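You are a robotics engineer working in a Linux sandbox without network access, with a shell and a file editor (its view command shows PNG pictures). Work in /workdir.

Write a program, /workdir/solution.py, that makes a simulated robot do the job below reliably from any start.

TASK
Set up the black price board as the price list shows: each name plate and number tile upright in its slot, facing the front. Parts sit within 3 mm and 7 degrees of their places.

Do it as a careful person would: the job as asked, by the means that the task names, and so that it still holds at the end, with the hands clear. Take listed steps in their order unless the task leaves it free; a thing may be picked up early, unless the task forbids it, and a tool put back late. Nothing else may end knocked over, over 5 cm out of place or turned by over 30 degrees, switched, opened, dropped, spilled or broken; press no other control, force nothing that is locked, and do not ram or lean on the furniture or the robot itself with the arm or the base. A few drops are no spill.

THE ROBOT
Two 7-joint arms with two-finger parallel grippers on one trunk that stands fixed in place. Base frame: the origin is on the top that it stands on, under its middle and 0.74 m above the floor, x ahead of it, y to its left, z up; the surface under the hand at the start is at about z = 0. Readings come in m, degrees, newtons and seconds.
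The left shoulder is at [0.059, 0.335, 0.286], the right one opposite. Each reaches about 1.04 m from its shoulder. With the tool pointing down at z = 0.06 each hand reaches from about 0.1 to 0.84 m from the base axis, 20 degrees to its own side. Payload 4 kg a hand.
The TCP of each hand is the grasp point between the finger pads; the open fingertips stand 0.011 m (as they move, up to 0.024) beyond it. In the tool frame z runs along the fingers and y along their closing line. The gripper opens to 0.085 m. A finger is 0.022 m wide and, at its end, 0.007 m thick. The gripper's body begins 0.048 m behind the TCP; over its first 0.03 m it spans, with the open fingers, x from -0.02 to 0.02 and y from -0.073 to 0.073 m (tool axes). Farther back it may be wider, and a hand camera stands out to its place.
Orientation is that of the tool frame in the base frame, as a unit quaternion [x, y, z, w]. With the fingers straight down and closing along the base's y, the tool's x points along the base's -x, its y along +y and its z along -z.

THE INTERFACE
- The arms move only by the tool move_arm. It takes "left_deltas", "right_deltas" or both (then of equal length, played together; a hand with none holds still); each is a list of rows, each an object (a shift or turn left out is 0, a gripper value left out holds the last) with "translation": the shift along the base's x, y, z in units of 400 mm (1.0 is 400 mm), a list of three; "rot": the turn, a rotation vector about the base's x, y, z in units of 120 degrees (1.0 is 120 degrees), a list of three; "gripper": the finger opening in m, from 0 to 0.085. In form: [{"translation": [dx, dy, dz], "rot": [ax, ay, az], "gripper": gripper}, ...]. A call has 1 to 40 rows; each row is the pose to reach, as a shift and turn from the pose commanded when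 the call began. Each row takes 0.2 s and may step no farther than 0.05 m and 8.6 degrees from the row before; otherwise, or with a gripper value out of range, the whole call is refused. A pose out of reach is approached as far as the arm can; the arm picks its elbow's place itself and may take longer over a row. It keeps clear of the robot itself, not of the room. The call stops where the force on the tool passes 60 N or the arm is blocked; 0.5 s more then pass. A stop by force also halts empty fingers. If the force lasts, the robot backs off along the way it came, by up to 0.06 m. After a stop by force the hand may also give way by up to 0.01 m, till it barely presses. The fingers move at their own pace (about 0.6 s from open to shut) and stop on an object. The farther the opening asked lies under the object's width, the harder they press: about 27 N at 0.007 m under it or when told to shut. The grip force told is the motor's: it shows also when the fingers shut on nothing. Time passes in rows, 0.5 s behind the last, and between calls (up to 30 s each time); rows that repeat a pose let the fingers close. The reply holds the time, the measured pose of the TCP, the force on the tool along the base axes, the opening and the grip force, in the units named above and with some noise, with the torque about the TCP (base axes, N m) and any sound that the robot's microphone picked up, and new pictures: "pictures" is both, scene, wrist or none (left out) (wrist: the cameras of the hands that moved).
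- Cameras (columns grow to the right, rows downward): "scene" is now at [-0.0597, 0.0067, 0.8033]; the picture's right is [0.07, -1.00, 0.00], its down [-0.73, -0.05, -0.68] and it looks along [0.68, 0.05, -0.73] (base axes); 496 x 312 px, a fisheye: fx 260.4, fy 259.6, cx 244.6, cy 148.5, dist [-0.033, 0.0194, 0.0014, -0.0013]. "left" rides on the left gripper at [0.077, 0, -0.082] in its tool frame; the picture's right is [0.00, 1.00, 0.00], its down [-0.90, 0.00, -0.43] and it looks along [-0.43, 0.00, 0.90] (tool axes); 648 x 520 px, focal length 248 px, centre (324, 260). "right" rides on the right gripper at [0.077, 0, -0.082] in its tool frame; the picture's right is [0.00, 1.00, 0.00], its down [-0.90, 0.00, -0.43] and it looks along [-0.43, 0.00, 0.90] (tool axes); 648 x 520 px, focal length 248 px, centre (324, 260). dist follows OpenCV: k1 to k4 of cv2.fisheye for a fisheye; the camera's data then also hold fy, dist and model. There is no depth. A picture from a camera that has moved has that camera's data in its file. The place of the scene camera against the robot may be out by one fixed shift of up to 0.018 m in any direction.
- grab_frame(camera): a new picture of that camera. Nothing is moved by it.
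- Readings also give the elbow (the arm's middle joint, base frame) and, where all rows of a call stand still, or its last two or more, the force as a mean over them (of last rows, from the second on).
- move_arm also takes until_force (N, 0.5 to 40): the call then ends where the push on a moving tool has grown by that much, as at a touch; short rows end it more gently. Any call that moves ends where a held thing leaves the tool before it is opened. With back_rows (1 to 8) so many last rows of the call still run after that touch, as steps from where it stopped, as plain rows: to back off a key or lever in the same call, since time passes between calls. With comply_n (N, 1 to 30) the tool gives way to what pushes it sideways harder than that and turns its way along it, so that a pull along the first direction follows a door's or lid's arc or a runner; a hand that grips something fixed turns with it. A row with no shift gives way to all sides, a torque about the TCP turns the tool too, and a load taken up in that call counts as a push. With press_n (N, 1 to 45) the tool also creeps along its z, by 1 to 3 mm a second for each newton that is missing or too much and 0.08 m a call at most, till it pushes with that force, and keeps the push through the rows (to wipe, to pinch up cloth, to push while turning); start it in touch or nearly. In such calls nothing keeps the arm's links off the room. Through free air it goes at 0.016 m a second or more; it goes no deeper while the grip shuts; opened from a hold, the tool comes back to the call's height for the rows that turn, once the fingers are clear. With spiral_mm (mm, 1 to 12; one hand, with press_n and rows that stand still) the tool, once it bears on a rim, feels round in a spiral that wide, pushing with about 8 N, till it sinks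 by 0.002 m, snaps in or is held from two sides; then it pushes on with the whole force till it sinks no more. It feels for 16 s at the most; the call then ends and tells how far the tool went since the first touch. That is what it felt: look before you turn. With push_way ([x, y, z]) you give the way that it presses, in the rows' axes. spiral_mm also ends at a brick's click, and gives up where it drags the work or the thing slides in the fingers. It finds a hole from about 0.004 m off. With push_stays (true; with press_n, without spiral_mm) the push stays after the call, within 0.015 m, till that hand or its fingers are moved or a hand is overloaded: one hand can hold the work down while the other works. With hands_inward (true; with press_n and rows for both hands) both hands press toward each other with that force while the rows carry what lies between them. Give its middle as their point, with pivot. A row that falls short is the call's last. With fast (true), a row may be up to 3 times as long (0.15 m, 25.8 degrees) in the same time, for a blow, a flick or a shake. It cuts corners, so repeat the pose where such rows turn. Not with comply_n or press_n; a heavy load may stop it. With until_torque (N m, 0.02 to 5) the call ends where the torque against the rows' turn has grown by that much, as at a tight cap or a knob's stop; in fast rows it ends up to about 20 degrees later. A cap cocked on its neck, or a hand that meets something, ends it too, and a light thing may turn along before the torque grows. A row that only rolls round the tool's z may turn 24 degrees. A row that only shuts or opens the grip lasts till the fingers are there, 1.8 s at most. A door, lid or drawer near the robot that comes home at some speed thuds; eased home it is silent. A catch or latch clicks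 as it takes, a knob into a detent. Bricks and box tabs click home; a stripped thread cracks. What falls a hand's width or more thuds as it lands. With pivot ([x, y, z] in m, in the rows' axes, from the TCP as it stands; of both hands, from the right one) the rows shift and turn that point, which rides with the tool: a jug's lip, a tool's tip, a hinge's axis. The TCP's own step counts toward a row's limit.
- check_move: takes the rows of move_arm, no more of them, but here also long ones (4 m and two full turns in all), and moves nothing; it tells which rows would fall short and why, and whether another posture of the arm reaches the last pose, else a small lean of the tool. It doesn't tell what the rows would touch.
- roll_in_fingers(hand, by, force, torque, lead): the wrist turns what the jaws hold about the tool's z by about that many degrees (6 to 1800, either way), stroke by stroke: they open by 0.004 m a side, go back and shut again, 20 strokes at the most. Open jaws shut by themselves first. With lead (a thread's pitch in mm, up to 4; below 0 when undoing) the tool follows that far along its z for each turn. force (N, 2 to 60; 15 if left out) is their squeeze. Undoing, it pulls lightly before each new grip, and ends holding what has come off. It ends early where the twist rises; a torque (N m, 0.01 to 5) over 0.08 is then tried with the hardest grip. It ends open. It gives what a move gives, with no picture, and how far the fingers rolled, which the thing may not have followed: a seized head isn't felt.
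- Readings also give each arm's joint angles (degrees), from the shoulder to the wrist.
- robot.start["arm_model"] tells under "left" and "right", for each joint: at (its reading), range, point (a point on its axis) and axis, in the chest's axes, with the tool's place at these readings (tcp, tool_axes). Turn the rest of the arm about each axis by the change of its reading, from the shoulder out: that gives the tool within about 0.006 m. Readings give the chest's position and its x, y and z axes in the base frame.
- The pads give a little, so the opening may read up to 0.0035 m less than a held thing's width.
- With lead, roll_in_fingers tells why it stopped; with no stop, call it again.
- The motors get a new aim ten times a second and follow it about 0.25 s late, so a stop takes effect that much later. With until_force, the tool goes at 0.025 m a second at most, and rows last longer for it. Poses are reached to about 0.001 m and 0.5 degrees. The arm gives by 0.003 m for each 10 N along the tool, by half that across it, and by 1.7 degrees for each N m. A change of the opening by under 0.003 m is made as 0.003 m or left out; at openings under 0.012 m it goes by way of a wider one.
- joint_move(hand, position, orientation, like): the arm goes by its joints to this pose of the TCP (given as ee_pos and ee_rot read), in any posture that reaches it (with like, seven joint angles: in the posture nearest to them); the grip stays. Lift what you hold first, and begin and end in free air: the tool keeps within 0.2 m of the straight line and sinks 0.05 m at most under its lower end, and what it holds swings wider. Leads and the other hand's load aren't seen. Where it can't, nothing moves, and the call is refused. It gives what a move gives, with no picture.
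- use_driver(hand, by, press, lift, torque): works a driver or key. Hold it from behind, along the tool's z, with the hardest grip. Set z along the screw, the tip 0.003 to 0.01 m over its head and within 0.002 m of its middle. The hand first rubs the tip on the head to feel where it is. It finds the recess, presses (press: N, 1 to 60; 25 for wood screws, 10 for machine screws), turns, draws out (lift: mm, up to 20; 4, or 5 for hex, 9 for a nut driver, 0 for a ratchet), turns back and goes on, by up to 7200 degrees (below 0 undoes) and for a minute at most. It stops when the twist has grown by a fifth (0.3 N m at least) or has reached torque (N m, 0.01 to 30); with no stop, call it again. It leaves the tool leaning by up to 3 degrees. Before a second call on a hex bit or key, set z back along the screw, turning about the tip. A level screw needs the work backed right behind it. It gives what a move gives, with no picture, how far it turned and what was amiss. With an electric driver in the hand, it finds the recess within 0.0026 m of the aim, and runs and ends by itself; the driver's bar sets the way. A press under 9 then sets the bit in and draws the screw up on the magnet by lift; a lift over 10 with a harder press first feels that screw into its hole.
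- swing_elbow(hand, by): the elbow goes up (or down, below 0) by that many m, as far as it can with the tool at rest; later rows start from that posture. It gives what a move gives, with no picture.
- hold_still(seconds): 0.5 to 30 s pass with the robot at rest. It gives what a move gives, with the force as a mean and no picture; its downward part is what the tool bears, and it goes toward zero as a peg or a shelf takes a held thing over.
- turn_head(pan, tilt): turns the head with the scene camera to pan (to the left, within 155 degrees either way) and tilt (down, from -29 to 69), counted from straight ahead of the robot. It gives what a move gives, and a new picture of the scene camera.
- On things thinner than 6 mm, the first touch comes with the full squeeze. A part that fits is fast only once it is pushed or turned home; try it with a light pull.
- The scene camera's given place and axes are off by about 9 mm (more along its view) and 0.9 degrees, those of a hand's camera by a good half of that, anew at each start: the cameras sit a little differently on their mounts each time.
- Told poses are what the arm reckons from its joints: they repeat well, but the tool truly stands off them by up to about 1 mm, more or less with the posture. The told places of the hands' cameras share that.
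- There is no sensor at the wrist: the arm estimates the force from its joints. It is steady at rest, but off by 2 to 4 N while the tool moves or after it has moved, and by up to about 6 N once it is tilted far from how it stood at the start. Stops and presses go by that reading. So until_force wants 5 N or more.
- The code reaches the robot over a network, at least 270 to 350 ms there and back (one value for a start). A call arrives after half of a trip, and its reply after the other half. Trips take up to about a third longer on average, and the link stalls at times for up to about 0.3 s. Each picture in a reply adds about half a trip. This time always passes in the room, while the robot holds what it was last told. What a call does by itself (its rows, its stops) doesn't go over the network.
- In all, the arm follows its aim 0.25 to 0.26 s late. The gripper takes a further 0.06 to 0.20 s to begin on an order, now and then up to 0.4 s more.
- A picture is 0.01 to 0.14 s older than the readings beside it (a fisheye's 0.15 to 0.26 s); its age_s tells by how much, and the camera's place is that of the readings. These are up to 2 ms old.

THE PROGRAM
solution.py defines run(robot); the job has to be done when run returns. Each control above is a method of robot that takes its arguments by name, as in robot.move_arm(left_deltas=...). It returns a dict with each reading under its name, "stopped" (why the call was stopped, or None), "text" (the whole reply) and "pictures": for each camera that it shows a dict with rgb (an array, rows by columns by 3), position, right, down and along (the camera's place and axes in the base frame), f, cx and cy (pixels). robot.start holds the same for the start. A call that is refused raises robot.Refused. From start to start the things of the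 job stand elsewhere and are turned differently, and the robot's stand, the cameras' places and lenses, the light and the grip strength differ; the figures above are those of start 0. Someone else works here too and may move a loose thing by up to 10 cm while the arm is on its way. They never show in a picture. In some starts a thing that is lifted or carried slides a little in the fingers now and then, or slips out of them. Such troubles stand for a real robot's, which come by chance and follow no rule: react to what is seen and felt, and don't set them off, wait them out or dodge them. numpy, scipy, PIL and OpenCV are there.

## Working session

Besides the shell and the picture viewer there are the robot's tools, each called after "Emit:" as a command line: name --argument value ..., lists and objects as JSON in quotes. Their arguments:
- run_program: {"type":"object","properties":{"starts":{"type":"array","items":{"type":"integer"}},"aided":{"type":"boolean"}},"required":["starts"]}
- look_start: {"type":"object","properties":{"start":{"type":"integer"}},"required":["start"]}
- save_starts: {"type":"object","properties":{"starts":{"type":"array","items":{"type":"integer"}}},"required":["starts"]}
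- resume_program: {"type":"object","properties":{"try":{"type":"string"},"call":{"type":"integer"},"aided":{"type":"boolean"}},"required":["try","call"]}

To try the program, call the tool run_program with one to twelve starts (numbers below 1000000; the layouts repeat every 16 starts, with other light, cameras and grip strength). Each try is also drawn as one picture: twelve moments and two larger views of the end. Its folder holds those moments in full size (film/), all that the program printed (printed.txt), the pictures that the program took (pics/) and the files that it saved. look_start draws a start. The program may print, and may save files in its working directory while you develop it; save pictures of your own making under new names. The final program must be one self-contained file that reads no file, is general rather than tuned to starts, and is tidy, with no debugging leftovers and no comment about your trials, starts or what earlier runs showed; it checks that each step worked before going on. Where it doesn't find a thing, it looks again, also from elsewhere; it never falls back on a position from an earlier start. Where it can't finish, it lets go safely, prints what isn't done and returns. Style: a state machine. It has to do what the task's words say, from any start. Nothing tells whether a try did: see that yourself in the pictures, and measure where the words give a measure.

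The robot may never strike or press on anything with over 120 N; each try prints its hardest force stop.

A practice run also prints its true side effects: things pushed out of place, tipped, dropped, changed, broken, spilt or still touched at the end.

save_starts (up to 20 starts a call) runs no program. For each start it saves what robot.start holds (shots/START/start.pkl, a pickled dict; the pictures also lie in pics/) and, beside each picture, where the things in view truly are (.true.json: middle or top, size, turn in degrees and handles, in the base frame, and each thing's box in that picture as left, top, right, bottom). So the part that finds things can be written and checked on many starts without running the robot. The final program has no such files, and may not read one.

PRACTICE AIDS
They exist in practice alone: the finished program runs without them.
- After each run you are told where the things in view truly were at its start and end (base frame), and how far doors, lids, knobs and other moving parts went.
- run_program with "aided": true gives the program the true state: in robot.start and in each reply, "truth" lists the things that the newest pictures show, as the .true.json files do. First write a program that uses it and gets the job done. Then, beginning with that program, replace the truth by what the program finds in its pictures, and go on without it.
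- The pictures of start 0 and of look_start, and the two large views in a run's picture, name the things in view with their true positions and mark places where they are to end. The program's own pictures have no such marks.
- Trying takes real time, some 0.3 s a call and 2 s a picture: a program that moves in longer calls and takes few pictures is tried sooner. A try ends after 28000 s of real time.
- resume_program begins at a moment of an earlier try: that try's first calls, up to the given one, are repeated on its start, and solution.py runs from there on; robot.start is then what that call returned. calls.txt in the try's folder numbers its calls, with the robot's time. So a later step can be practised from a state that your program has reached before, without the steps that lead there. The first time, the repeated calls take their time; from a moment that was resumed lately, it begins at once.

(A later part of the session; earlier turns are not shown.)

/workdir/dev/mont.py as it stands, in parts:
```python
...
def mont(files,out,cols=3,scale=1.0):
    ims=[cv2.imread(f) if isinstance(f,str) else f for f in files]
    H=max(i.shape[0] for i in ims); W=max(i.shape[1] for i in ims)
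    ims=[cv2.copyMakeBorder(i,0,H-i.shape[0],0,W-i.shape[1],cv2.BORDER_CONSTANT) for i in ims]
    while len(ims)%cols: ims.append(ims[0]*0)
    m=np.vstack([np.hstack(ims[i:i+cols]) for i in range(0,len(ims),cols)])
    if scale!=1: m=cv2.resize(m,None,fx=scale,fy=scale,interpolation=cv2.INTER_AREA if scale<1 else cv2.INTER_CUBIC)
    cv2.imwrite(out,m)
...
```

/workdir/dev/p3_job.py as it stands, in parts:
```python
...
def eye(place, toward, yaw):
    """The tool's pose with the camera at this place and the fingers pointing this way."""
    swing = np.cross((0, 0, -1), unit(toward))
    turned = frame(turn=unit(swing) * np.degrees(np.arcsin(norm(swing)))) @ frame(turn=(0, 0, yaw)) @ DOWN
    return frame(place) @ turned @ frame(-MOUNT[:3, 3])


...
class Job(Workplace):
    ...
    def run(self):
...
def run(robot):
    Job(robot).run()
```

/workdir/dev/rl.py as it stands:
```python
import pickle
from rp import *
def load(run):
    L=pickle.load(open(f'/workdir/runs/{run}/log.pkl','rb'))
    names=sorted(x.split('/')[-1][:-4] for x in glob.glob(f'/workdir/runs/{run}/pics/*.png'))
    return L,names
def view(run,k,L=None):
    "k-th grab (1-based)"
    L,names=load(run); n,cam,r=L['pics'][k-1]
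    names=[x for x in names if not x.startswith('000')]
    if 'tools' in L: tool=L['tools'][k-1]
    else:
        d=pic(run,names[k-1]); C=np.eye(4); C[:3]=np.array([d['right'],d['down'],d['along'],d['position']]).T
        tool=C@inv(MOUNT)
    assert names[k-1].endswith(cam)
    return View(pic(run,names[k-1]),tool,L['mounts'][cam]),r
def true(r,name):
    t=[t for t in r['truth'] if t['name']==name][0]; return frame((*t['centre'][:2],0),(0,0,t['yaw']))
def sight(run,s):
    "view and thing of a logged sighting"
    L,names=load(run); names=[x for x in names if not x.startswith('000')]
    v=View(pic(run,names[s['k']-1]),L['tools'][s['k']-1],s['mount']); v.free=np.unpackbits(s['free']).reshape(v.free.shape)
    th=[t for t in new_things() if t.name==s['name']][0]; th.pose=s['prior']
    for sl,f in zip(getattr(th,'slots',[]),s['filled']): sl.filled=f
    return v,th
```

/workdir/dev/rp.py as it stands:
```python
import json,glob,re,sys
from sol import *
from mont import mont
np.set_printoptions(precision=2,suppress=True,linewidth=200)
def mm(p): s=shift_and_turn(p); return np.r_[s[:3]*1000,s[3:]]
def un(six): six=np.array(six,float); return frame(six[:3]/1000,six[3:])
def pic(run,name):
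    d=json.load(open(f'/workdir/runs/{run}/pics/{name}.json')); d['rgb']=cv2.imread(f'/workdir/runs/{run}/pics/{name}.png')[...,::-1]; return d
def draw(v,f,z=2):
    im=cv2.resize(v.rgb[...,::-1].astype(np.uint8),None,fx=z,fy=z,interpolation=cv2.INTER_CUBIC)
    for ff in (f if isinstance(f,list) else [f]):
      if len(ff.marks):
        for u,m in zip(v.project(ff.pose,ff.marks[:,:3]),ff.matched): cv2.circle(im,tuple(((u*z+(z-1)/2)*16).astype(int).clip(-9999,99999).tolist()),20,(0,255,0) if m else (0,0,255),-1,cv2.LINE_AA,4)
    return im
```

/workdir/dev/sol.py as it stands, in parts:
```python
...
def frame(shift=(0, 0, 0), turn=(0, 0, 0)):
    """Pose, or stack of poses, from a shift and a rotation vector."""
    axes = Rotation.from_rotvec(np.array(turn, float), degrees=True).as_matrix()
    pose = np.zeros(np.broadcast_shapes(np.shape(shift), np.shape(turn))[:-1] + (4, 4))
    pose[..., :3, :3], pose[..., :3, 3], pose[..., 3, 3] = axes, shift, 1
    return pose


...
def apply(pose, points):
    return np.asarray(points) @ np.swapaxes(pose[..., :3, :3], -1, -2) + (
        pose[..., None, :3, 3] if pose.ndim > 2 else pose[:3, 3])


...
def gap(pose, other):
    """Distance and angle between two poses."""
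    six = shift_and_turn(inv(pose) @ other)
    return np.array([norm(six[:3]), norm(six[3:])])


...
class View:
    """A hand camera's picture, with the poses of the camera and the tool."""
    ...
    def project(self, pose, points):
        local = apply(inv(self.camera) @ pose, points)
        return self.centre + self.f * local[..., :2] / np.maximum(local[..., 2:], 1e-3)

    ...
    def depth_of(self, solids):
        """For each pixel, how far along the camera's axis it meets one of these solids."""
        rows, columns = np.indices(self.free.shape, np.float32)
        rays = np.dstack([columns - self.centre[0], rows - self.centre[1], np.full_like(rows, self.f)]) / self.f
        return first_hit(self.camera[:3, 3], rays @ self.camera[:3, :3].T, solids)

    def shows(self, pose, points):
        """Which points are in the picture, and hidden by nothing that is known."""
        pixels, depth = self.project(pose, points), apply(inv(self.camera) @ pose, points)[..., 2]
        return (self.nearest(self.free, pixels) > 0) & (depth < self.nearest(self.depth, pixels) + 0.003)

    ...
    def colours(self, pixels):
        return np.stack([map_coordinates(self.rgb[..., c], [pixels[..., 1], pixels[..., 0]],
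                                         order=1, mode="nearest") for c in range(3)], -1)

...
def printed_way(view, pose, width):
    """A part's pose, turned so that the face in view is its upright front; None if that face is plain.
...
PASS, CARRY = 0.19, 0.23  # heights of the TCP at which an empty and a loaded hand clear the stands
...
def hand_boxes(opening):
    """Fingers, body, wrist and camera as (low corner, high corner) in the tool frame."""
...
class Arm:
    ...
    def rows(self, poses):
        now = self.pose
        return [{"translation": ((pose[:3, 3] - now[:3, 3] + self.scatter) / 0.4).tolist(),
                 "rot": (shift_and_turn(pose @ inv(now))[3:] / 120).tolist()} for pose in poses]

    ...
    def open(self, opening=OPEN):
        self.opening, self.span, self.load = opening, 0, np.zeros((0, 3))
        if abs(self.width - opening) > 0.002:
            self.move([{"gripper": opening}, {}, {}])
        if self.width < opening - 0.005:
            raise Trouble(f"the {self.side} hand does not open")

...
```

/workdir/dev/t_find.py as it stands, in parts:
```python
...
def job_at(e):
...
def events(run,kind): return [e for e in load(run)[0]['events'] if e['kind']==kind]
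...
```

Emit:
run_program --starts '[7,8,10,12,14,15]' --aided true

```text
start 7: the program ran to its end; ended at 1145 s after 382 calls; force stops 0; side effects: none; picture: runs/025_start7/film.png
truly, at the start (base frame, m): price board middle [0.309, 0.042, 0.062], turned -89.0 degrees; number zero tile middle [0.233, 0.449, 0.04], turned -84.0 degrees; number two tile middle [0.25, 0.288, 0.04], turned -84.0 degrees; number three tile middle [0.291, 0.455, 0.07], turned -84.0 degrees; number four tile middle [0.297, 0.401, 0.07], turned -84.0 degrees; number five tile middle [0.302, 0.348, 0.07], turned -84.0 degrees; number five tile middle [0.308, 0.294, 0.07], turned -84.0 degrees; number seven tile middle [0.354, 0.407, 0.1], turned -84.0 degrees; number eight tile middle [0.36, 0.354, 0.1], turned -84.0 degrees; number nine tile middle [0.365, 0.3, 0.1], turned -84.0 degrees; feta name plate middle [0.274, -0.268, 0.092], turned -57.0 degrees; gouda name plate middle [0.318, -0.239, 0.118], turned -57.0 degrees; brie name plate middle [0.187, -0.324, 0.04], turned -57.0 degrees; number six tile middle [0.349, 0.461, 0.1], turned -84.0 degrees; number rack middle [0.299, 0.374, 0.042], turned -84.0 degrees; number one tile middle [0.239, 0.395, 0.04], turned -84.0 degrees
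truly, at the end (base frame, m): price board middle [0.309, 0.042, 0.062], turned -89.0 degrees; number zero tile middle [0.233, 0.449, 0.04], turned -84.0 degrees; number two tile middle [0.31, -0.036, 0.07], turned -89.0 degrees; number three tile middle [0.291, 0.455, 0.07], turned -84.0 degrees; number four tile middle [0.297, 0.401, 0.07], turned -84.0 degrees; number five tile middle [0.302, 0.348, 0.07], turned -84.0 degrees; number five tile middle [0.308, 0.294, 0.07], turned -84.0 degrees; number seven tile middle [0.354, 0.407, 0.1], turned -84.0 degrees; number eight tile middle [0.309, 0.024, 0.07], turned 92.0 degrees; number nine tile middle [0.365, 0.3, 0.1], turned -84.0 degrees; feta name plate middle [0.248, 0.139, 0.04], turned -89.0 degrees; gouda name plate middle [0.306, 0.14, 0.07], turned -89.0 degrees; brie name plate middle [0.187, -0.324, 0.04], turned -57.0 degrees; number six tile middle [0.349, 0.461, 0.1], turned -84.0 degrees; number one tile middle [0.239, 0.395, 0.04], turned -84.0 degrees; fondue pot middle [0.143, -0.888, 0.041], turned -180.0 degrees
CARRY: the part has slipped out of the fingers
CARRY: the part has slipped out of the fingers
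CARRY: the part has slipped out of the fingers
CARRY: the part has slipped out of the fingers
Not done: digit 1 of step 1 from below, digit 2 of step 1 from below, digit 3 of step 1 from below, digit 1 of step 2 from below, digit 3 of step 2 from below, name plate of step 3 from below, digit 1 of step 3 from below, digit 2 of step 3 from below, digit 3 of step 3 from below

start 8: the program ran to its end; ended at 1125 s after 383 calls; force stops 0; side effects: none; picture: runs/025_start8/film.png
truly, at the start (base frame, m): price board middle [0.288, -0.21, 0.062], turned -99.0 degrees; number zero tile middle [0.17, 0.228, 0.04], turned -96.0 degrees; number two tile middle [0.154, 0.067, 0.04], turned -96.0 degrees; number three tile middle [0.228, 0.223, 0.07], turned -96.0 degrees; number four tile middle [0.222, 0.169, 0.07], turned -96.0 degrees; number five tile middle [0.217, 0.115, 0.07], turned -96.0 degrees; number five tile middle [0.212, 0.062, 0.07], turned -96.0 degrees; number seven tile middle [0.28, 0.164, 0.1], turned -96.0 degrees; number eight tile middle [0.275, 0.11, 0.1], turned -96.0 degrees; number nine tile middle [0.27, 0.056, 0.1], turned -96.0 degrees; gouda name plate middle [0.253, -0.5, 0.118], turned -64.0 degrees; calculator middle [0.558, -0.68, 0.01], turned -102.0 degrees; number six tile middle [0.285, 0.217, 0.1], turned -96.0 degrees; price list middle [0.542, -0.219, 0.133], turned -93.0 degrees; plate rack middle [0.183, -0.534, 0.051], turned -64.0 degrees; number rack middle [0.22, 0.142, 0.042], turned -96.0 degrees
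truly, at the end (base frame, m): price board middle [0.288, -0.21, 0.062], turned -99.0 degrees; number zero tile middle [0.17, 0.228, 0.04], turned -96.0 degrees; number two tile middle [0.277, -0.287, 0.07], turned -99.0 degrees; number three tile middle [0.219, -0.278, 0.04], turned -99.0 degrees; number four tile middle [0.222, 0.169, 0.07], turned -96.0 degrees; number five tile middle [0.217, 0.115, 0.07], turned -96.0 degrees; number five tile middle [0.212, 0.062, 0.07], turned -96.0 degrees; number seven tile middle [0.28, 0.164, 0.1], turned -96.0 degrees; number eight tile middle [0.275, 0.11, 0.1], turned -96.0 degrees; number nine tile middle [0.27, 0.056, 0.1], turned -96.0 degrees; feta name plate middle [0.245, -0.105, 0.04], turned -98.0 degrees; gouda name plate middle [0.256, -0.498, 0.118], turned -64.0 degrees; brie name plate middle [0.36, -0.122, 0.1], turned -99.0 degrees; swiss name plate middle [0.156, -0.546, 0.066], turned -64.0 degrees; edam bar middle [0.243, 0.675, 0.038], turned -90.0 degrees; cheddar bar middle [0.309, 0.675, 0.038], turned -90.0 degrees
CARRY: the part has slipped out of the fingers
CARRY: the part has slipped out of the fingers
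CARRY: the part has slipped out of the fingers
CARRY: the part has slipped out of the fingers
Not done: digit 1 of step 1 from below, digit 3 of step 1 from below, name plate of step 2 from below, digit 1 of step 2 from below, digit 3 of step 2 from below, digit 1 of step 3 from below, digit 2 of step 3 from below, digit 3 of step 3 from below

start 10: the program ran to its end; ended at 830 s after 295 calls; force stops 0; side effects: none; picture: runs/025_start10/film.png
truly, at the start (base frame, m): price board middle [0.3, -0.165, 0.062], turned -94.0 degrees; number zero tile middle [0.138, 0.24, 0.04], turned -83.0 degrees; number two tile middle [0.159, 0.08, 0.04], turned -83.0 degrees; number three tile middle [0.196, 0.248, 0.07], turned -83.0 degrees; number four tile middle [0.203, 0.194, 0.07], turned -83.0 degrees; number five tile middle [0.209, 0.141, 0.07], turned -83.0 degrees; number five tile middle [0.216, 0.087, 0.07], turned -83.0 degrees; number seven tile middle [0.26, 0.201, 0.1], turned -83.0 degrees; number eight tile middle [0.267, 0.148, 0.1], turned -83.0 degrees; number nine tile middle [0.274, 0.094, 0.1], turned -83.0 degrees; feta name plate middle [0.278, -0.444, 0.092], turned -91.0 degrees; gouda name plate middle [0.33, -0.445, 0.118], turned -91.0 degrees; brie name plate middle [0.174, -0.443, 0.04], turned -91.0 degrees; price list middle [0.575, -0.262, 0.133], turned -80.0 degrees; number six tile middle [0.254, 0.255, 0.1], turned -83.0 degrees; plate rack middle [0.252, -0.444, 0.051], turned -91.0 degrees
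truly, at the end (base frame, m): price board middle [0.3, -0.165, 0.062], turned -94.0 degrees; number zero tile middle [0.138, 0.24, 0.04], turned -83.0 degrees; number two tile middle [0.159, 0.08, 0.04], turned -83.0 degrees; number three tile middle [0.196, 0.248, 0.07], turned -83.0 degrees; number four tile middle [0.203, 0.194, 0.07], turned -83.0 degrees; number five tile middle [0.209, 0.141, 0.07], turned -83.0 degrees; number five tile middle [0.216, 0.087, 0.07], turned -83.0 degrees; number seven tile middle [0.357, -0.187, 0.1], turned -94.0 degrees; number eight tile middle [0.299, -0.183, 0.07], turned -94.0 degrees; number nine tile middle [0.274, 0.094, 0.1], turned -83.0 degrees; feta name plate middle [0.249, -0.063, 0.04], turned -94.0 degrees; gouda name plate middle [0.33, -0.445, 0.118], turned -91.0 degrees; brie name plate middle [0.364, -0.072, 0.1], turned -94.0 degrees; edam bar middle [0.293, 0.725, 0.038], turned -90.0 degrees; swiss name plate middle [0.226, -0.444, 0.066], turned -91.0 degrees; cheddar bar middle [0.359, 0.725, 0.038], turned -90.0 degrees
CARRY: the part has slipped out of the fingers
CARRY: the part has slipped out of the fingers
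CARRY: the part has slipped out of the fingers
CARRY: the part has slipped out of the fingers
Not done: digit 1 of step 1 from below, digit 2 of step 1 from below, digit 3 of step 1 from below, name plate of step 2 from below, digit 2 of step 2 from below, digit 3 of step 2 from below, digit 2 of step 3 from below, digit 3 of step 3 from below

start 12: the program ran to its end; ended at 1116 s after 442 calls; force stops 0; side effects: none; picture: runs/025_start12/film.png
truly, at the start (base frame, m): price board middle [0.221, -0.198, 0.062], turned -91.0 degrees; number zero tile middle [0.196, 0.214, 0.04], turned -100.0 degrees; number two tile middle [0.167, 0.054, 0.04], turned -100.0 degrees; number three tile middle [0.253, 0.203, 0.07], turned -100.0 degrees; number four tile middle [0.244, 0.15, 0.07], turned -100.0 degrees; number five tile middle [0.234, 0.097, 0.07], turned -100.0 degrees; number five tile middle [0.224, 0.044, 0.07], turned -100.0 degrees; number seven tile middle [0.301, 0.14, 0.1], turned -100.0 degrees; number eight tile middle [0.291, 0.087, 0.1], turned -100.0 degrees; number nine tile middle [0.281, 0.033, 0.1], turned -100.0 degrees; gouda name plate middle [0.238, -0.507, 0.118], turned -70.0 degrees; price list middle [0.538, -0.093, 0.133], turned -94.0 degrees; number six tile middle [0.31, 0.193, 0.1], turned -100.0 degrees; plate rack middle [0.165, -0.533, 0.051], turned -70.0 degrees; calculator middle [0.558, -0.68, 0.01], turned -102.0 degrees; number rack middle [0.239, 0.123, 0.042], turned -100.0 degrees
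truly, at the end (base frame, m): price board middle [0.221, -0.198, 0.062], turned -91.0 degrees; number zero tile middle [0.196, 0.214, 0.04], turned -100.0 degrees; number two tile middle [0.167, 0.054, 0.04], turned -100.0 degrees; number three tile middle [0.253, 0.203, 0.07], turned -100.0 degrees; number four tile middle [0.278, -0.277, 0.1], turned -91.0 degrees; number five tile middle [0.234, 0.097, 0.07], turned -100.0 degrees; number five tile middle [0.224, 0.044, 0.07], turned -100.0 degrees; number seven tile middle [0.301, 0.14, 0.1], turned -100.0 degrees; number eight tile middle [0.291, 0.087, 0.1], turned -100.0 degrees; number nine tile middle [0.277, -0.322, 0.1], turned -91.0 degrees; feta name plate middle [0.189, -0.524, 0.092], turned -70.0 degrees; gouda name plate middle [0.223, -0.1, 0.07], turned -91.0 degrees; brie name plate middle [0.281, -0.101, 0.1], turned -91.0 degrees; swiss name plate middle [0.14, -0.542, 0.066], turned -70.0 degrees; edam bar middle [0.243, 0.675, 0.038], turned -90.0 degrees; plate rack middle [0.165, -0.533, 0.051], turned -70.0 degrees
CARRY: the part has slipped out of the fingers
CARRY: the part has slipped out of the fingers
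CARRY: the part has slipped out of the fingers
CARRY: the part has slipped out of the fingers
Not done: name plate of step 1 from below, digit 1 of step 1 from below, digit 2 of step 1 from below, digit 3 of step 1 from below, digit 1 of step 2 from below, digit 2 of step 2 from below, digit 3 of step 2 from below, digit 1 of step 3 from below

start 14: the program ran to its end; ended at 1853 s after 684 calls; force stops 0; side effects: none; picture: runs/025_start14/film.png
truly, at the start (base frame, m): price board middle [0.36, -0.06, 0.062], turned -89.0 degrees; number zero tile middle [0.201, 0.333, 0.04], turned -72.0 degrees; number two tile middle [0.252, 0.179, 0.04], turned -72.0 degrees; number three tile middle [0.256, 0.351, 0.07], turned -72.0 degrees; number four tile middle [0.273, 0.3, 0.07], turned -72.0 degrees; number five tile middle [0.29, 0.249, 0.07], turned -72.0 degrees; number five tile middle [0.307, 0.197, 0.07], turned -72.0 degrees; number seven tile middle [0.328, 0.318, 0.1], turned -72.0 degrees; number eight tile middle [0.345, 0.267, 0.1], turned -72.0 degrees; number nine tile middle [0.362, 0.215, 0.1], turned -72.0 degrees; feta name plate middle [0.37, -0.392, 0.092], turned -102.0 degrees; gouda name plate middle [0.42, -0.402, 0.118], turned -102.0 degrees; brie name plate middle [0.268, -0.371, 0.04], turned -102.0 degrees; number six tile middle [0.311, 0.369, 0.1], turned -72.0 degrees; number rack middle [0.281, 0.274, 0.042], turned -72.0 degrees; price list middle [0.584, 0.004, 0.133], turned -89.0 degrees
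truly, at the end (base frame, m): price board middle [0.36, -0.06, 0.062], turned -89.0 degrees; number zero tile middle [0.304, -0.184, 0.04], turned -89.0 degrees; number two tile middle [0.252, 0.179, 0.04], turned -72.0 degrees; number three tile middle [0.256, 0.351, 0.07], turned -72.0 degrees; number four tile middle [0.273, 0.3, 0.07], turned -72.0 degrees; number five tile middle [0.29, 0.249, 0.07], turned -72.0 degrees; number five tile middle [0.307, 0.197, 0.07], turned -72.0 degrees; number seven tile middle [0.328, 0.318, 0.1], turned -72.0 degrees; number eight tile middle [0.36, -0.078, 0.07], turned -88.0 degrees; number nine tile middle [0.362, 0.215, 0.1], turned -72.0 degrees; feta name plate middle [0.37, -0.392, 0.092], turned -102.0 degrees; gouda name plate middle [0.359, 0.038, 0.07], turned -89.0 degrees; brie name plate middle [0.477, 0.001, 0.007], turned -89.0 degrees; number six tile middle [0.311, 0.369, 0.1], turned -72.0 degrees; cheddar bar middle [0.359, 0.825, 0.038], turned -90.0 degrees; swiss name plate middle [0.319, -0.381, 0.066], turned -102.0 degrees
CARRY: the part has slipped out of the fingers
CARRY: the part has slipped out of the fingers
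DRAG: the part was not felt where it had been seen
DRAG: no hand gets at the part that has fallen
DRAG: no hand gets at the part that has fallen
DRAG: no hand gets at the part that has fallen
DRAG: no hand gets at the part that has fallen
DRAG: no hand gets at the part that has fallen
DRAG: no hand gets at the part that has fallen
DRAG: no hand gets at the part that has fallen
DRAG: no hand gets at the part that has fallen
DRAG: no hand gets at the part that has fallen
CARRY: the part has slipped out of the fingers
CARRY: the part has slipped out of the fingers
Not done: name plate of step 1 from below, digit 1 of step 1 from below, digit 2 of step 1 from below, digit 2 of step 2 from below, digit 3 of step 2 from below, name plate of step 3 from below, digit 1 of step 3 from below, digit 2 of step 3 from below, digit 3 of step 3 from below

start 15: the program ran to its end; ended at 1074 s after 395 calls; force stops 0; side effects: none; picture: runs/025_start15/film.png
truly, at the start (base frame, m): price board middle [0.351, -0.156, 0.062], turned -85.0 degrees; number zero tile middle [0.214, 0.276, 0.04], turned -97.0 degrees; number two tile middle [0.194, 0.115, 0.04], turned -97.0 degrees; number three tile middle [0.271, 0.269, 0.07], turned -97.0 degrees; number four tile middle [0.265, 0.215, 0.07], turned -97.0 degrees; number five tile middle [0.258, 0.162, 0.07], turned -97.0 degrees; number five tile middle [0.251, 0.108, 0.07], turned -97.0 degrees; number seven tile middle [0.322, 0.208, 0.1], turned -97.0 degrees; number eight tile middle [0.316, 0.154, 0.1], turned -97.0 degrees; number nine tile middle [0.309, 0.101, 0.1], turned -97.0 degrees; feta name plate middle [0.3, -0.485, 0.092], turned -99.0 degrees; gouda name plate middle [0.351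, -0.493, 0.118], turned -99.0 degrees; brie name plate middle [0.197, -0.468, 0.04], turned -99.0 degrees; price list middle [0.586, -0.073, 0.133], turned -89.0 degrees; number six tile middle [0.329, 0.262, 0.1], turned -97.0 degrees; number rack middle [0.261, 0.188, 0.042], turned -97.0 degrees
truly, at the end (base frame, m): price board middle [0.351, -0.156, 0.062], turned -85.0 degrees; number zero tile middle [0.214, 0.276, 0.04], turned -97.0 degrees; number two tile middle [0.194, 0.115, 0.04], turned -97.0 degrees; number three tile middle [0.271, 0.269, 0.07], turned -97.0 degrees; number four tile middle [0.265, 0.215, 0.07], turned -97.0 degrees; number five tile middle [0.258, 0.162, 0.07], turned -97.0 degrees; number five tile middle [0.251, 0.108, 0.07], turned -97.0 degrees; number seven tile middle [0.322, 0.208, 0.1], turned -97.0 degrees; number eight tile middle [0.351, 0.05, 0.004], turned -74.0 degrees; number nine tile middle [0.42, -0.275, 0.1], turned -86.0 degrees; feta name plate middle [0.285, -0.064, 0.04], turned -85.0 degrees; gouda name plate middle [0.351, -0.493, 0.118], turned -99.0 degrees; brie name plate middle [0.401, -0.053, 0.1], turned -85.0 degrees; swiss name plate middle [0.249, -0.477, 0.066], turned -99.0 degrees; edam bar middle [0.293, 0.725, 0.038], turned -90.0 degrees; cheddar bar middle [0.359, 0.725, 0.038], turned -90.0 degrees
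CARRY: the part has slipped out of the fingers
CARRY: the part has slipped out of the fingers
CARRY: the part has slipped out of the fingers
DRAG: no hand gets at the part that has fallen
DRAG: no hand gets at the part that has fallen
DRAG: no hand gets at the part that has fallen
DRAG: no hand gets at the part that has fallen
DRAG: no hand gets at the part that has fallen
DRAG: no hand gets at the part that has fallen
DRAG: no hand gets at the part that has fallen
DRAG: no hand gets at the part that has fallen
DRAG: no hand gets at the part that has fallen
DRAG: no hand gets at the part that has fallen
CARRY: the part has slipped out of the fingers
DRAG: the part was not felt where it had been seen
Not done: digit 1 of step 1 from below, digit 2 of step 1 from below, digit 3 of step 1 from below, name plate of step 2 from below, digit 1 of step 2 from below, digit 2 of step 2 from below, digit 3 of step 2 from below, digit 1 of step 3 from below, digit 2 of step 3 from below
```

```bash
cd /workdir/runs; cat > /workdir/dev/lg.sh <<'E'
#!/bin/sh
grep -v '^  #\|^      err\|sight\|stands\|^AIM\|^INSERT\|^RELEASE\|^CHOOSE\|^PICK\|^CARRY\|   held\|^SHOW\|^FETCH\|^SEEK\|^HAND\|spots' /workdir/runs/$1/debug.txt | sed 's/np.float64//g; s/  */ /g; s/cpu=[0-9]*//; s/ cam \[[^]]*\]//' | cut -c1-170 | sed -n '/^APPROACH/,$p'
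E
chmod +x /workdir/dev/lg.sh; /workdir/dev/lg.sh 025_start7 | awk '/numbe10/{p=1} p' | head -30; echo; /workdir/dev/lg.sh 025_start14 | awk '/plate0/{p=1} p' | head -20; echo; /workdir/dev/lg.sh 025_start15 | awk '/numbe10/{p=1} p' | head -10;  /workdir/dev/lg.sh 025_start15 | tail -28
```

```text
APPROACH #276 t=820.6  ('numbe10', '->', 'price5', 'price5', 'left', 'span 0.008 tip [-0. 0. 8.] z [-0. 0. -1.]')
 take left span 0.008 tip [ 0. -0. 8.] z [ 0.01 -0. -1. ] w 0.008
DROP 1.01
 find [81, 82, 83, 84] share=0.94 n=184 [292.48 24.79 84.7 0.16 -0.07 92. ] true number eight tile d=1.2 tilt=0 z=[0.054, 0.114]
 free 260 [((-0.13), 'right', 'span 0.008 tip [-0. 0. 7.] z [ 0. 0. -1.]', 0.024, 0)]
 take right span 0.008 tip [-0. -0. 7.] z [ 0. -0. -1.] w 0.008
 shown k 86 share=0.93 n=51 [ 0.58 0.72 -0.92 -0.22 0.21 1.1 ] true number eight tile d=0.6 tilt=55 z=[0.336, 0.402]
 printed [ 0. 0. -0.]
 shown k 86 share=0.93 n=51 [ 0.01 0.05 -0.01 -0.1 0.05 0.11] true number eight tile d=0.6 tilt=55 z=[0.336, 0.402]
INSPECT #331 t=955.2  
 likeness k 90 [1. 0.34 0.35 0.32 1. 0.2 0.93 0.34 0.65 0.21 0.19 0.32]
 likeness k 91 [ 1. 0.34 0.35 0.32 1. 0.23 0.91 0.32 0.97 0.24 -0.15 0.37]
 likeness k 92 [1. 0.35 0.34 0.31 1. 0.25 0.93 0.32 0.93 0.21 0.2 0.29]
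 likeness k 93 [1. 0.29 0.35 0.3 1. 0.27 0.9 0.28 0.62 0.16 0.21 0.28]
 likeness k 94 [1. 0.31 0.12 0.04 1. 0.25 0.89 0.33 0.85 0.18 0.2 0.31]
 likeness k 95 [1. 0.3 0.29 0.21 1. 0.25 0.91 0.37 0.99 0.11 0.02 0.22]
 likeness k 96 [1. 0.24 0.28 0.28 1. 0.26 0.94 0.33 0.53 0.12 0.19 0.34]
 likeness k 97 [ 1. 0.35 0.33 0.23 1. 0.23 0.84 0.04 0.81 0.09 -0.01 0.28]
 likeness k 98 [ 1. 0.22 0.1 0.11 1. 0. 0.91 0.04 0.69 0.14 -0.07 0.33]
 likeness k 99 [ 1. 0.16 0.15 -0.01 1. 0.27 0.79 0.2 0.18 0.15 0.17 -0.08]
 likeness k 100 [1. 0.16 0.29 0.08 1. 0.28 0.83 0.39 0.32 0.1 0.16 0.26]
 likeness k 101 [ 1. -0.06 -0.04 0.13 1. 0.26 0.84 0.31 0.57 0.13 0.19 0.33]
 likeness k 102 [ 1. 0.39 0.09 0.09 1. 0. 0.73 0.34 -1. 0.06 0.21 -0.02]
 likeness k 103 [ 1. 0.04 0.27 -0.08 1. 0. 0.85 0.23 0.95 0.11 0.06 0.37]
FINISH #380 t=1134.1  

APPROACH #159 t=473.3  ('plate0', '->', 'price8', 'price8', 'left', 'span 0.008 tip [ 5. 0. 11.] z [ 0.41 0. -0.91]')
 take left span 0.008 tip [ 5. 0. 12.] z [ 0.41 0. -0.91] w 0.0081
DROP 0.89
 find [53, 54, 55, 56] share=0.77 n=307 [475.46 0.24 16.68 89.62 -88.95 -53.59] true brie name plate d=0.6 tilt=117 z=[0.0, 0.035]
 free 0 []
DRAG #191 t=557.4  
 drags 134 [((1.0), 'right', array([475.31, 24.24, 44.98, -0.59, 180. , 0. ]), array([-5.06, 8.63, 0. ]))]
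TROUBLE DRAG Trouble('the part was not felt where it had been seen')
 find [60, 61, 62, 63] share=0.44 n=159 [477.84 0.36 10.89 -91.33 82.13 -59.52] true brie name plate d=4.0 tilt=96 z=[0.0, 0.014]
 find [64, 65, 66, 67] share=0.91 n=123 [476.58 0.92 5.8 -71.02 -72.36 68.07] true brie name plate d=1.3 tilt=96 z=[0.0, 0.014]
DRAG #223 t=647.2  
 drags 0 []
TROUBLE DRAG Trouble('no hand gets at the part that has fallen')
 find [71, 72, 73, 74] share=0.47 n=138 [470.05 0.76 9.25 -17.44 -23.2 87.01] true brie name plate d=7.3 tilt=96 z=[0.0, 0.014]
 find [75, 76, 77, 78] share=0.32 n=187 [ 461.74 3.87 33.65 124.53 -120.23 1.14] true brie name plate d=30.8 tilt=96 z=[0.0, 0.014]
 find [79, 80, 81, 82] share=0.51 n=154 [469.3 1.23 8.91 19.79 -18.77 -87.89] true brie name plate d=7.9 tilt=96 z=[0.0, 0.014]
 find [88, 89, 90, 91] share=0.37 n=171 [469.03 -4.28 1.58 118.37 119.19 15.68] true brie name plate d=11.0 tilt=96 z=[0.0, 0.014]
 find [92, 93, 94, 95] share=0.44 n=184 [468.33 -1.52 -4.9 111. 117.9 11.01] true brie name plate d=14.9 tilt=96 z=[0.0, 0.014]
 find [96, 97, 98, 99] share=0.41 n=170 [475.89 0.18 6.33 109.52 111.09 28.54] true brie name plate d=1.5 tilt=96 z=[0.0, 0.014]
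 find [106, 107, 108, 109] share=0.38 n=144 [463.56 -0.24 11.24 118.88 124.04 0.18] true brie name plate d=14.1 tilt=96 z=[0.0, 0.014]

APPROACH #161 t=462.7  ('numbe10', '->', 'price5', 'price5', 'right', 'span 0.008 tip [0. 0. 8.] z [ 0. 0. -1.]')
 take right span 0.008 tip [-0. -0. 8.] z [-0. -0. -1.] w 0.008
DROP 0.17
 find [50, 51, 52, 53] share=0.78 n=172 [351.45 49.62 4.43 76.21 -57.87 -56.34] true number eight tile d=0.7 tilt=90 z=[0.0, 0.008]
DRAG #186 t=506.8  
 drags 0 []
TROUBLE DRAG Trouble('no hand gets at the part that has fallen')
 find [57, 58, 59, 60] share=0.80 n=175 [351.39 49.61 4.82 76.81 -57.93 -56.83] true number eight tile d=1.0 tilt=90 z=[0.0, 0.008]
 free 0 []
DRAG #200 t=552.7  
 free 0 []
DRAG #298 t=813.6  
 drags 0 []
TROUBLE DRAG Trouble('no hand gets at the part that has fallen')
 find [113, 114, 115, 116] share=0.77 n=166 [351.42 49.65 4.36 76.57 -58.19 -56.23] true number eight tile d=0.7 tilt=90 z=[0.0, 0.008]
 free 0 []
DRAG #312 t=860.2  
 drags 0 []
TROUBLE DRAG Trouble('no hand gets at the part that has fallen')
GIVE_UP #312 t=860.2  
APPROACH #312 t=860.2  ('numbe11', '->', 'price11', 'price11', 'right', 'span 0.008 tip [0. 0. 8.] z [ 0. 0. -1.]')
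 take right span 0.008 tip [0. 0. 8.] z [-0. 0. -1.] w 0.008
DROP 0.19
 find [122, 123, 124, 125] share=0.73 n=160 [351.12 49.64 4.99 76.48 -57.49 -57.18] true number eight tile d=1.1 tilt=90 z=[0.0, 0.008]
DRAG #337 t=911.7  
 drags 120 [((-0.49), 'right', array([351.12, 49.64, 32.72, 108.21, 143.84, -0. ]), array([76.87, 22.17, 0. ]))]
 touch [ 0.48 -0.44 8.58] [ 0. 0. -0.31]
TROUBLE DRAG Trouble('the part was not felt where it had been seen')
 find [129, 130, 131, 132] share=0.41 n=89 [358.67 54.03 23.84 32.29 -32.83 -67.14] true number eight tile d=21.6 tilt=90 z=[0.0, 0.008]
 find [133, 134, 135, 136] share=0.90 n=188 [374.48 18.37 114.34 0.02 -0.22 -97.11] true number nine tile d=0.9 tilt=0 z=[0.084, 0.144]
 free 254 [((-0.27), 'left', 'span 0.008 tip [-6. 0. 10.] z [ 0.21 0. -0.98]', 0.024, 12)]
 take left span 0.008 tip [-6. 0. 10.] z [ 0.21 0. -0.98] w 0.008
 shown k 138 share=0.66 n=46 [-1.72 -0.21 -1.5 0.51 0.73 -0.16] true number nine tile d=1.0 tilt=64 z=[0.349, 0.392]
 printed [-0. 0. 0.]
 shown k 138 share=0.67 n=47 [-0.02 -0.02 -0.01 0.03 -0. -0.11] true number nine tile d=1.0 tilt=64 z=[0.349, 0.392]
INSPECT #391 t=1057.8  
 likeness k 142 [ 1. 0.35 0.33 0.3 -0.98 0.3 0.36 0.34 1. 0.23 0.19 0.96]
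FINISH #393 t=1062.0  
```

```bash
cd /workdir/dev; cat > x10.py <<'E'
from t_find import *
ims=[]
def crop(run,k,p,s=(300,240)):
    v,r=view(run,k); u=v.project(np.eye(4),np.array([p]))[0]
    im=cv2.getRectSubPix(v.rgb[...,::-1].astype(np.uint8),s,tuple(map(float,u))); cv2.putText(im,f"{run[4:]} {k}",(2,14),0,.5,(0,0,255),1); ims.append(im)
e=[e for e in events('025_start7','shown') if e['k']==86][0]; crop('025_start7',86,e['found'][:3,3])
crop('025_start7',82,(.292,.025,.085))
for k in (53,54,60,61,62,63): crop('025_start14',k,(.475,0,.01))
for k in (50,51,52,53): crop('025_start15',k,(.351,.05,.004))
mont(ims,'m.png',4,1.3)
E
python3 x10.py; f=/workdir/runs/025_start14/debug.txt;  n=$(grep -n "not felt" $f | head -1 | cut -d: -f1); sed -n "$((n-6)),$((n))p" $f | cut -c1-200;  f=/workdir/runs/025_start15/debug.txt;  n=$(grep -n "not felt" $f | head -1 | cut -d: -f1); sed -n "$((n-4)),$((n))p" $f | cut -c1-200
```

```text
  #195 t=581.8 join right 0 [0.4755, 0.024, 0.2294] w 0.024 F [-0.6, -0.4, -1.9] j [ 40  36   0  71   0  74 140]  
  #196 t=583.4 move right 3 [0.4757, 0.0241, 0.2299] w 0.0 F [-0.6, -0.3, -2.5] j [ 40  36   0  71   0  74 140]  
  #197 t=590.9 move right 33 [0.4747, 0.0241, 0.0649] w 0.0 F [-0.4, 2.4, 0.2] j [ 41  46   1  84  -1  50 141]  
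      err [-0.61 -0.14 -0.08] [0.34 0.23 0.19]
  #198 t=593.8 move right 10 [0.475, 0.0245, 0.0359] w 0.0 F [-0.9, 0.6, 1.3] j [ 41  49   1  85   0  46 140]  
      err [-0.31  0.26  0.92] [ 0.   -0.46 -0.15]
TROUBLE DRAG Trouble('the part was not felt where it had been seen')
  #338 t=923.0 join right 0 [0.3509, 0.0501, 0.2298] w 0.024 F [0.7, 1.4, 0.2] j [50 27 -3 86  1 67 52]  
  #339 t=924.8 move right 3 [0.3509, 0.0501, 0.2297] w 0.0 F [0.5, 0.9, -0.6] j [50 27 -3 86  2 67 53]  
  #340 t=932.9 move right 36 [0.3516, 0.0492, 0.0613] w 0.0 F [0.2, 1.7, 2.1] j [51 40 -2 99  2 41 52] stopped in row 36 (right hand): the force on the tool changed by as much as was asked; the comman
   touch [ 0.48 -0.44  8.58] [ 0.    0.   -0.31]
TROUBLE DRAG Trouble('the part was not felt where it had been seen')
```

View /workdir/dev/m.png

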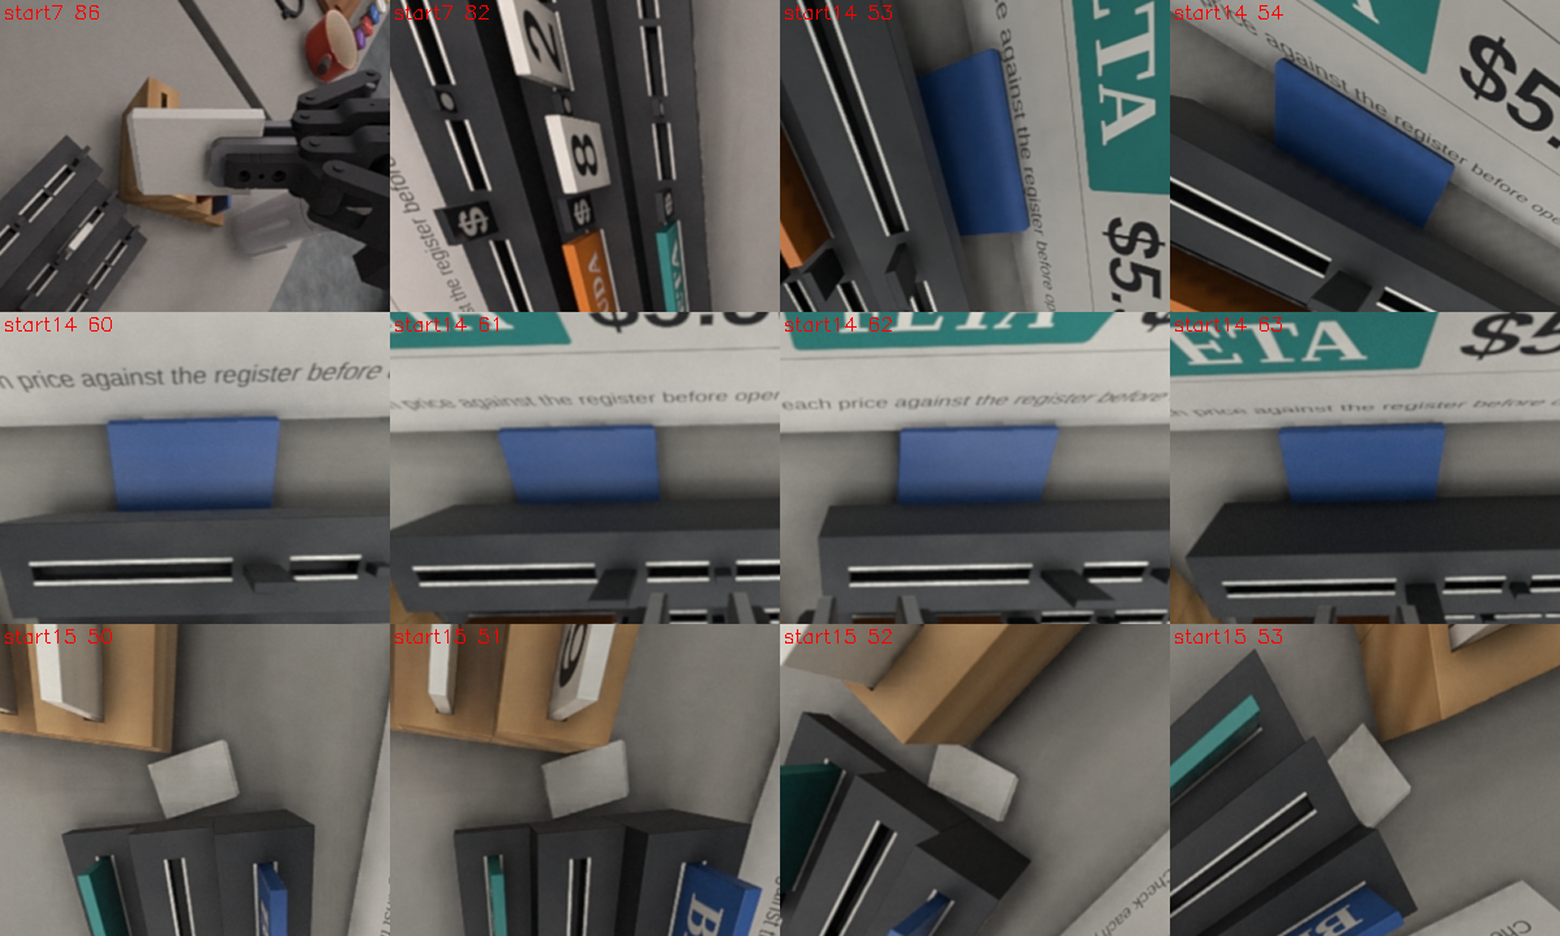

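```bash
cd /workdir/dev; cat > t_print.py <<'E'
from t_find import *
import os
ims=[]; rows=[]
for d in sorted(glob.glob('/workdir/runs/02[4-9]_start*')):
    run=os.path.basename(d); seen={}
    for e in events(run,'shown'):
        if e['state']=='SHOW' and e['k'] not in seen: seen[e['k']]=e
    for k,e in seen.items():
        job=job_at(e); t=job.transfer; v,r=view(run,k)
        rows.append(dict(run=run,k=k,rgb=v.rgb.astype(np.uint8),tool=v.tool,mount=inv(v.tool)@v.camera,holder=e['tool'],span=t.arm.span,pose=e['found'],width=t.width,want=e['want']))
pickle.dump(rows,open('print.pkl','wb')); print(len(rows))
E
python3 t_print.py; cat > x11.py <<'E'
from rl import *
C=pickle.load(open('print.pkl','rb')); ims=[]
for i,c in enumerate(C):
    v=View(dict(rgb=c['rgb'],f=248.,cx=324,cy=260),c['tool'],c['mount']); w=c['width']; pose=c['pose']
    v.depth=v.depth_of([(c['holder'],hand_boxes(c['span']))])
    out=printed_way(v,pose,w)
    if apply(inv(pose), v.camera[:3, 3])[1] > 0: pose = pose @ frame(turn=(0, 0, 180))
    xs=np.linspace(-.5,.5,int(w*1500))*w; zs=np.linspace(.03,-.03,90); pts=np.stack(np.broadcast_arrays(xs[None],-.004,zs[:,None]),-1).reshape(-1,3)
    im=v.colours(v.project(pose,pts)).reshape(90,-1,3)[...,::-1].copy(); sh=v.shows(pose,pts).reshape(90,-1); im[~sh,2]+=90; im=im.clip(0,255).astype(np.uint8)
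    lab='-' if out is None else 'U' if gap(out,pose)[1]<5 else 'D'
    im=cv2.copyMakeBorder(im,14,0,0,4,cv2.BORDER_CONSTANT,value=(255,255,255)); cv2.putText(im,f"{i} {lab}",(1,11),0,.42,(0,0,200),1); ims.append(im)
out=[]
for W,n in ((64,24),(184,8)):
    S=[im for im in ims if im.shape[1]==W]; S+=[np.zeros_like(S[0])]*(-len(S)%n)
    out+=[cv2.copyMakeBorder(np.hstack(S[k:k+n]),0,0,0,1536-W*n,cv2.BORDER_CONSTANT) for k in range(0,len(S),n)]
cv2.imwrite('m.png',np.vstack(out))
E
python3 x11.py
```

```text
70
```

View /workdir/dev/m.png

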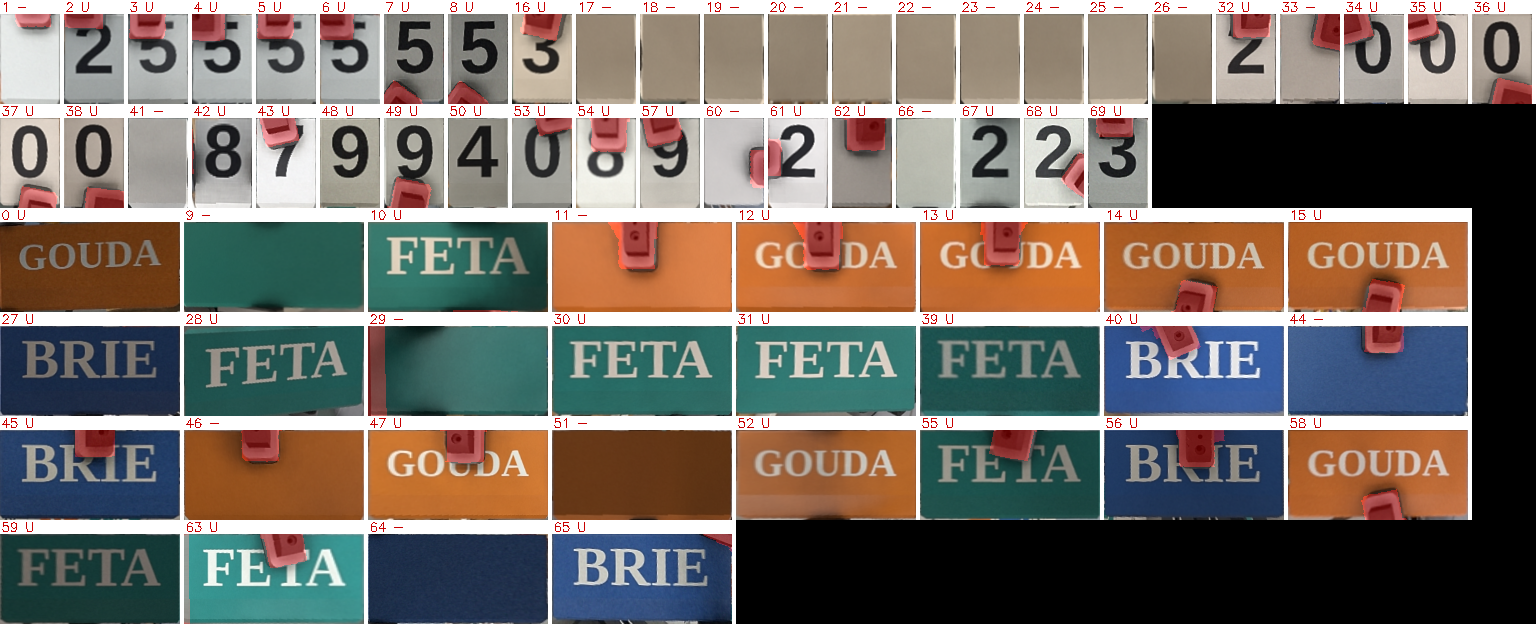

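```bash
cd /workdir/dev; ls; wc -l p*.py sol.py; cat build.sh
```

```text
__pycache__
base.py
build.sh
cal0.pkl
ed.py
geo.py
geo2.py
geo3.py
hand.pkl
hand3.pkl
layouts.pkl
lg.sh
lst.py
m.png
m0.png
m1.png
mont.py
p1_vision.py
p1b_stray.py
p2_arm.py
p2_old.py
p2b_grips.py
p3_job.py
p3_old.py
p8_data.py
p8_drop.py
p9_debug.py
poses.pkl
print.pkl
rect.py
rl.py
rp.py
sol.py
t1.py
t2.py
t3.py
t31.py
t4.py
t5.py
t6.py
t_cal.py
t_d2.py
t_d3.py
t_d4.py
t_drop.py
t_f.py
t_find.py
t_find2.py
t_fk.py
t_fk2.py
t_gl.py
t_gl2.py
t_hand.py
t_hand2.py
t_hand3.py
t_hb.py
t_hold.py
t_look.py
t_plan.py
t_plan2.py
t_print.py
t_s.py
t_search.py
t_self.py
t_sight.py
t_slide.py
tab.py
x1.py
x10.py
x11.py
x2.py
x3.py
x4.py
x5.py
x6.py
x7.py
x8.py
x9.py
   658 p1_vision.py
   102 p1b_stray.py
   214 p2_arm.py
   184 p2_old.py
    75 p2b_grips.py
   763 p3_job.py
   413 p3_old.py
    31 p8_data.py
    35 p8_drop.py
    97 p9_debug.py
  1812 sol.py
  4384 total
#!/bin/sh
# build.sh [final | drop NP NT | first N]
cd /workdir/dev
cat p1_vision.py p1b_stray.py p2_arm.py p2b_grips.py p3_job.py > sol.py
case "$1" in
final) cp sol.py ../solution.py;;
drop) (cat sol.py p9_debug.py p8_drop.py; echo "_DROP, _NP, _NT = True, $2, $3") > ../solution.py;;
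first) (cat sol.py p9_debug.py p8_drop.py; echo "_DROP, _NP = False, $2") > ../solution.py;;
*) cat sol.py p9_debug.py > ../solution.py;;
esac
python3 -m py_compile ../solution.py && wc -l ../solution.py
```

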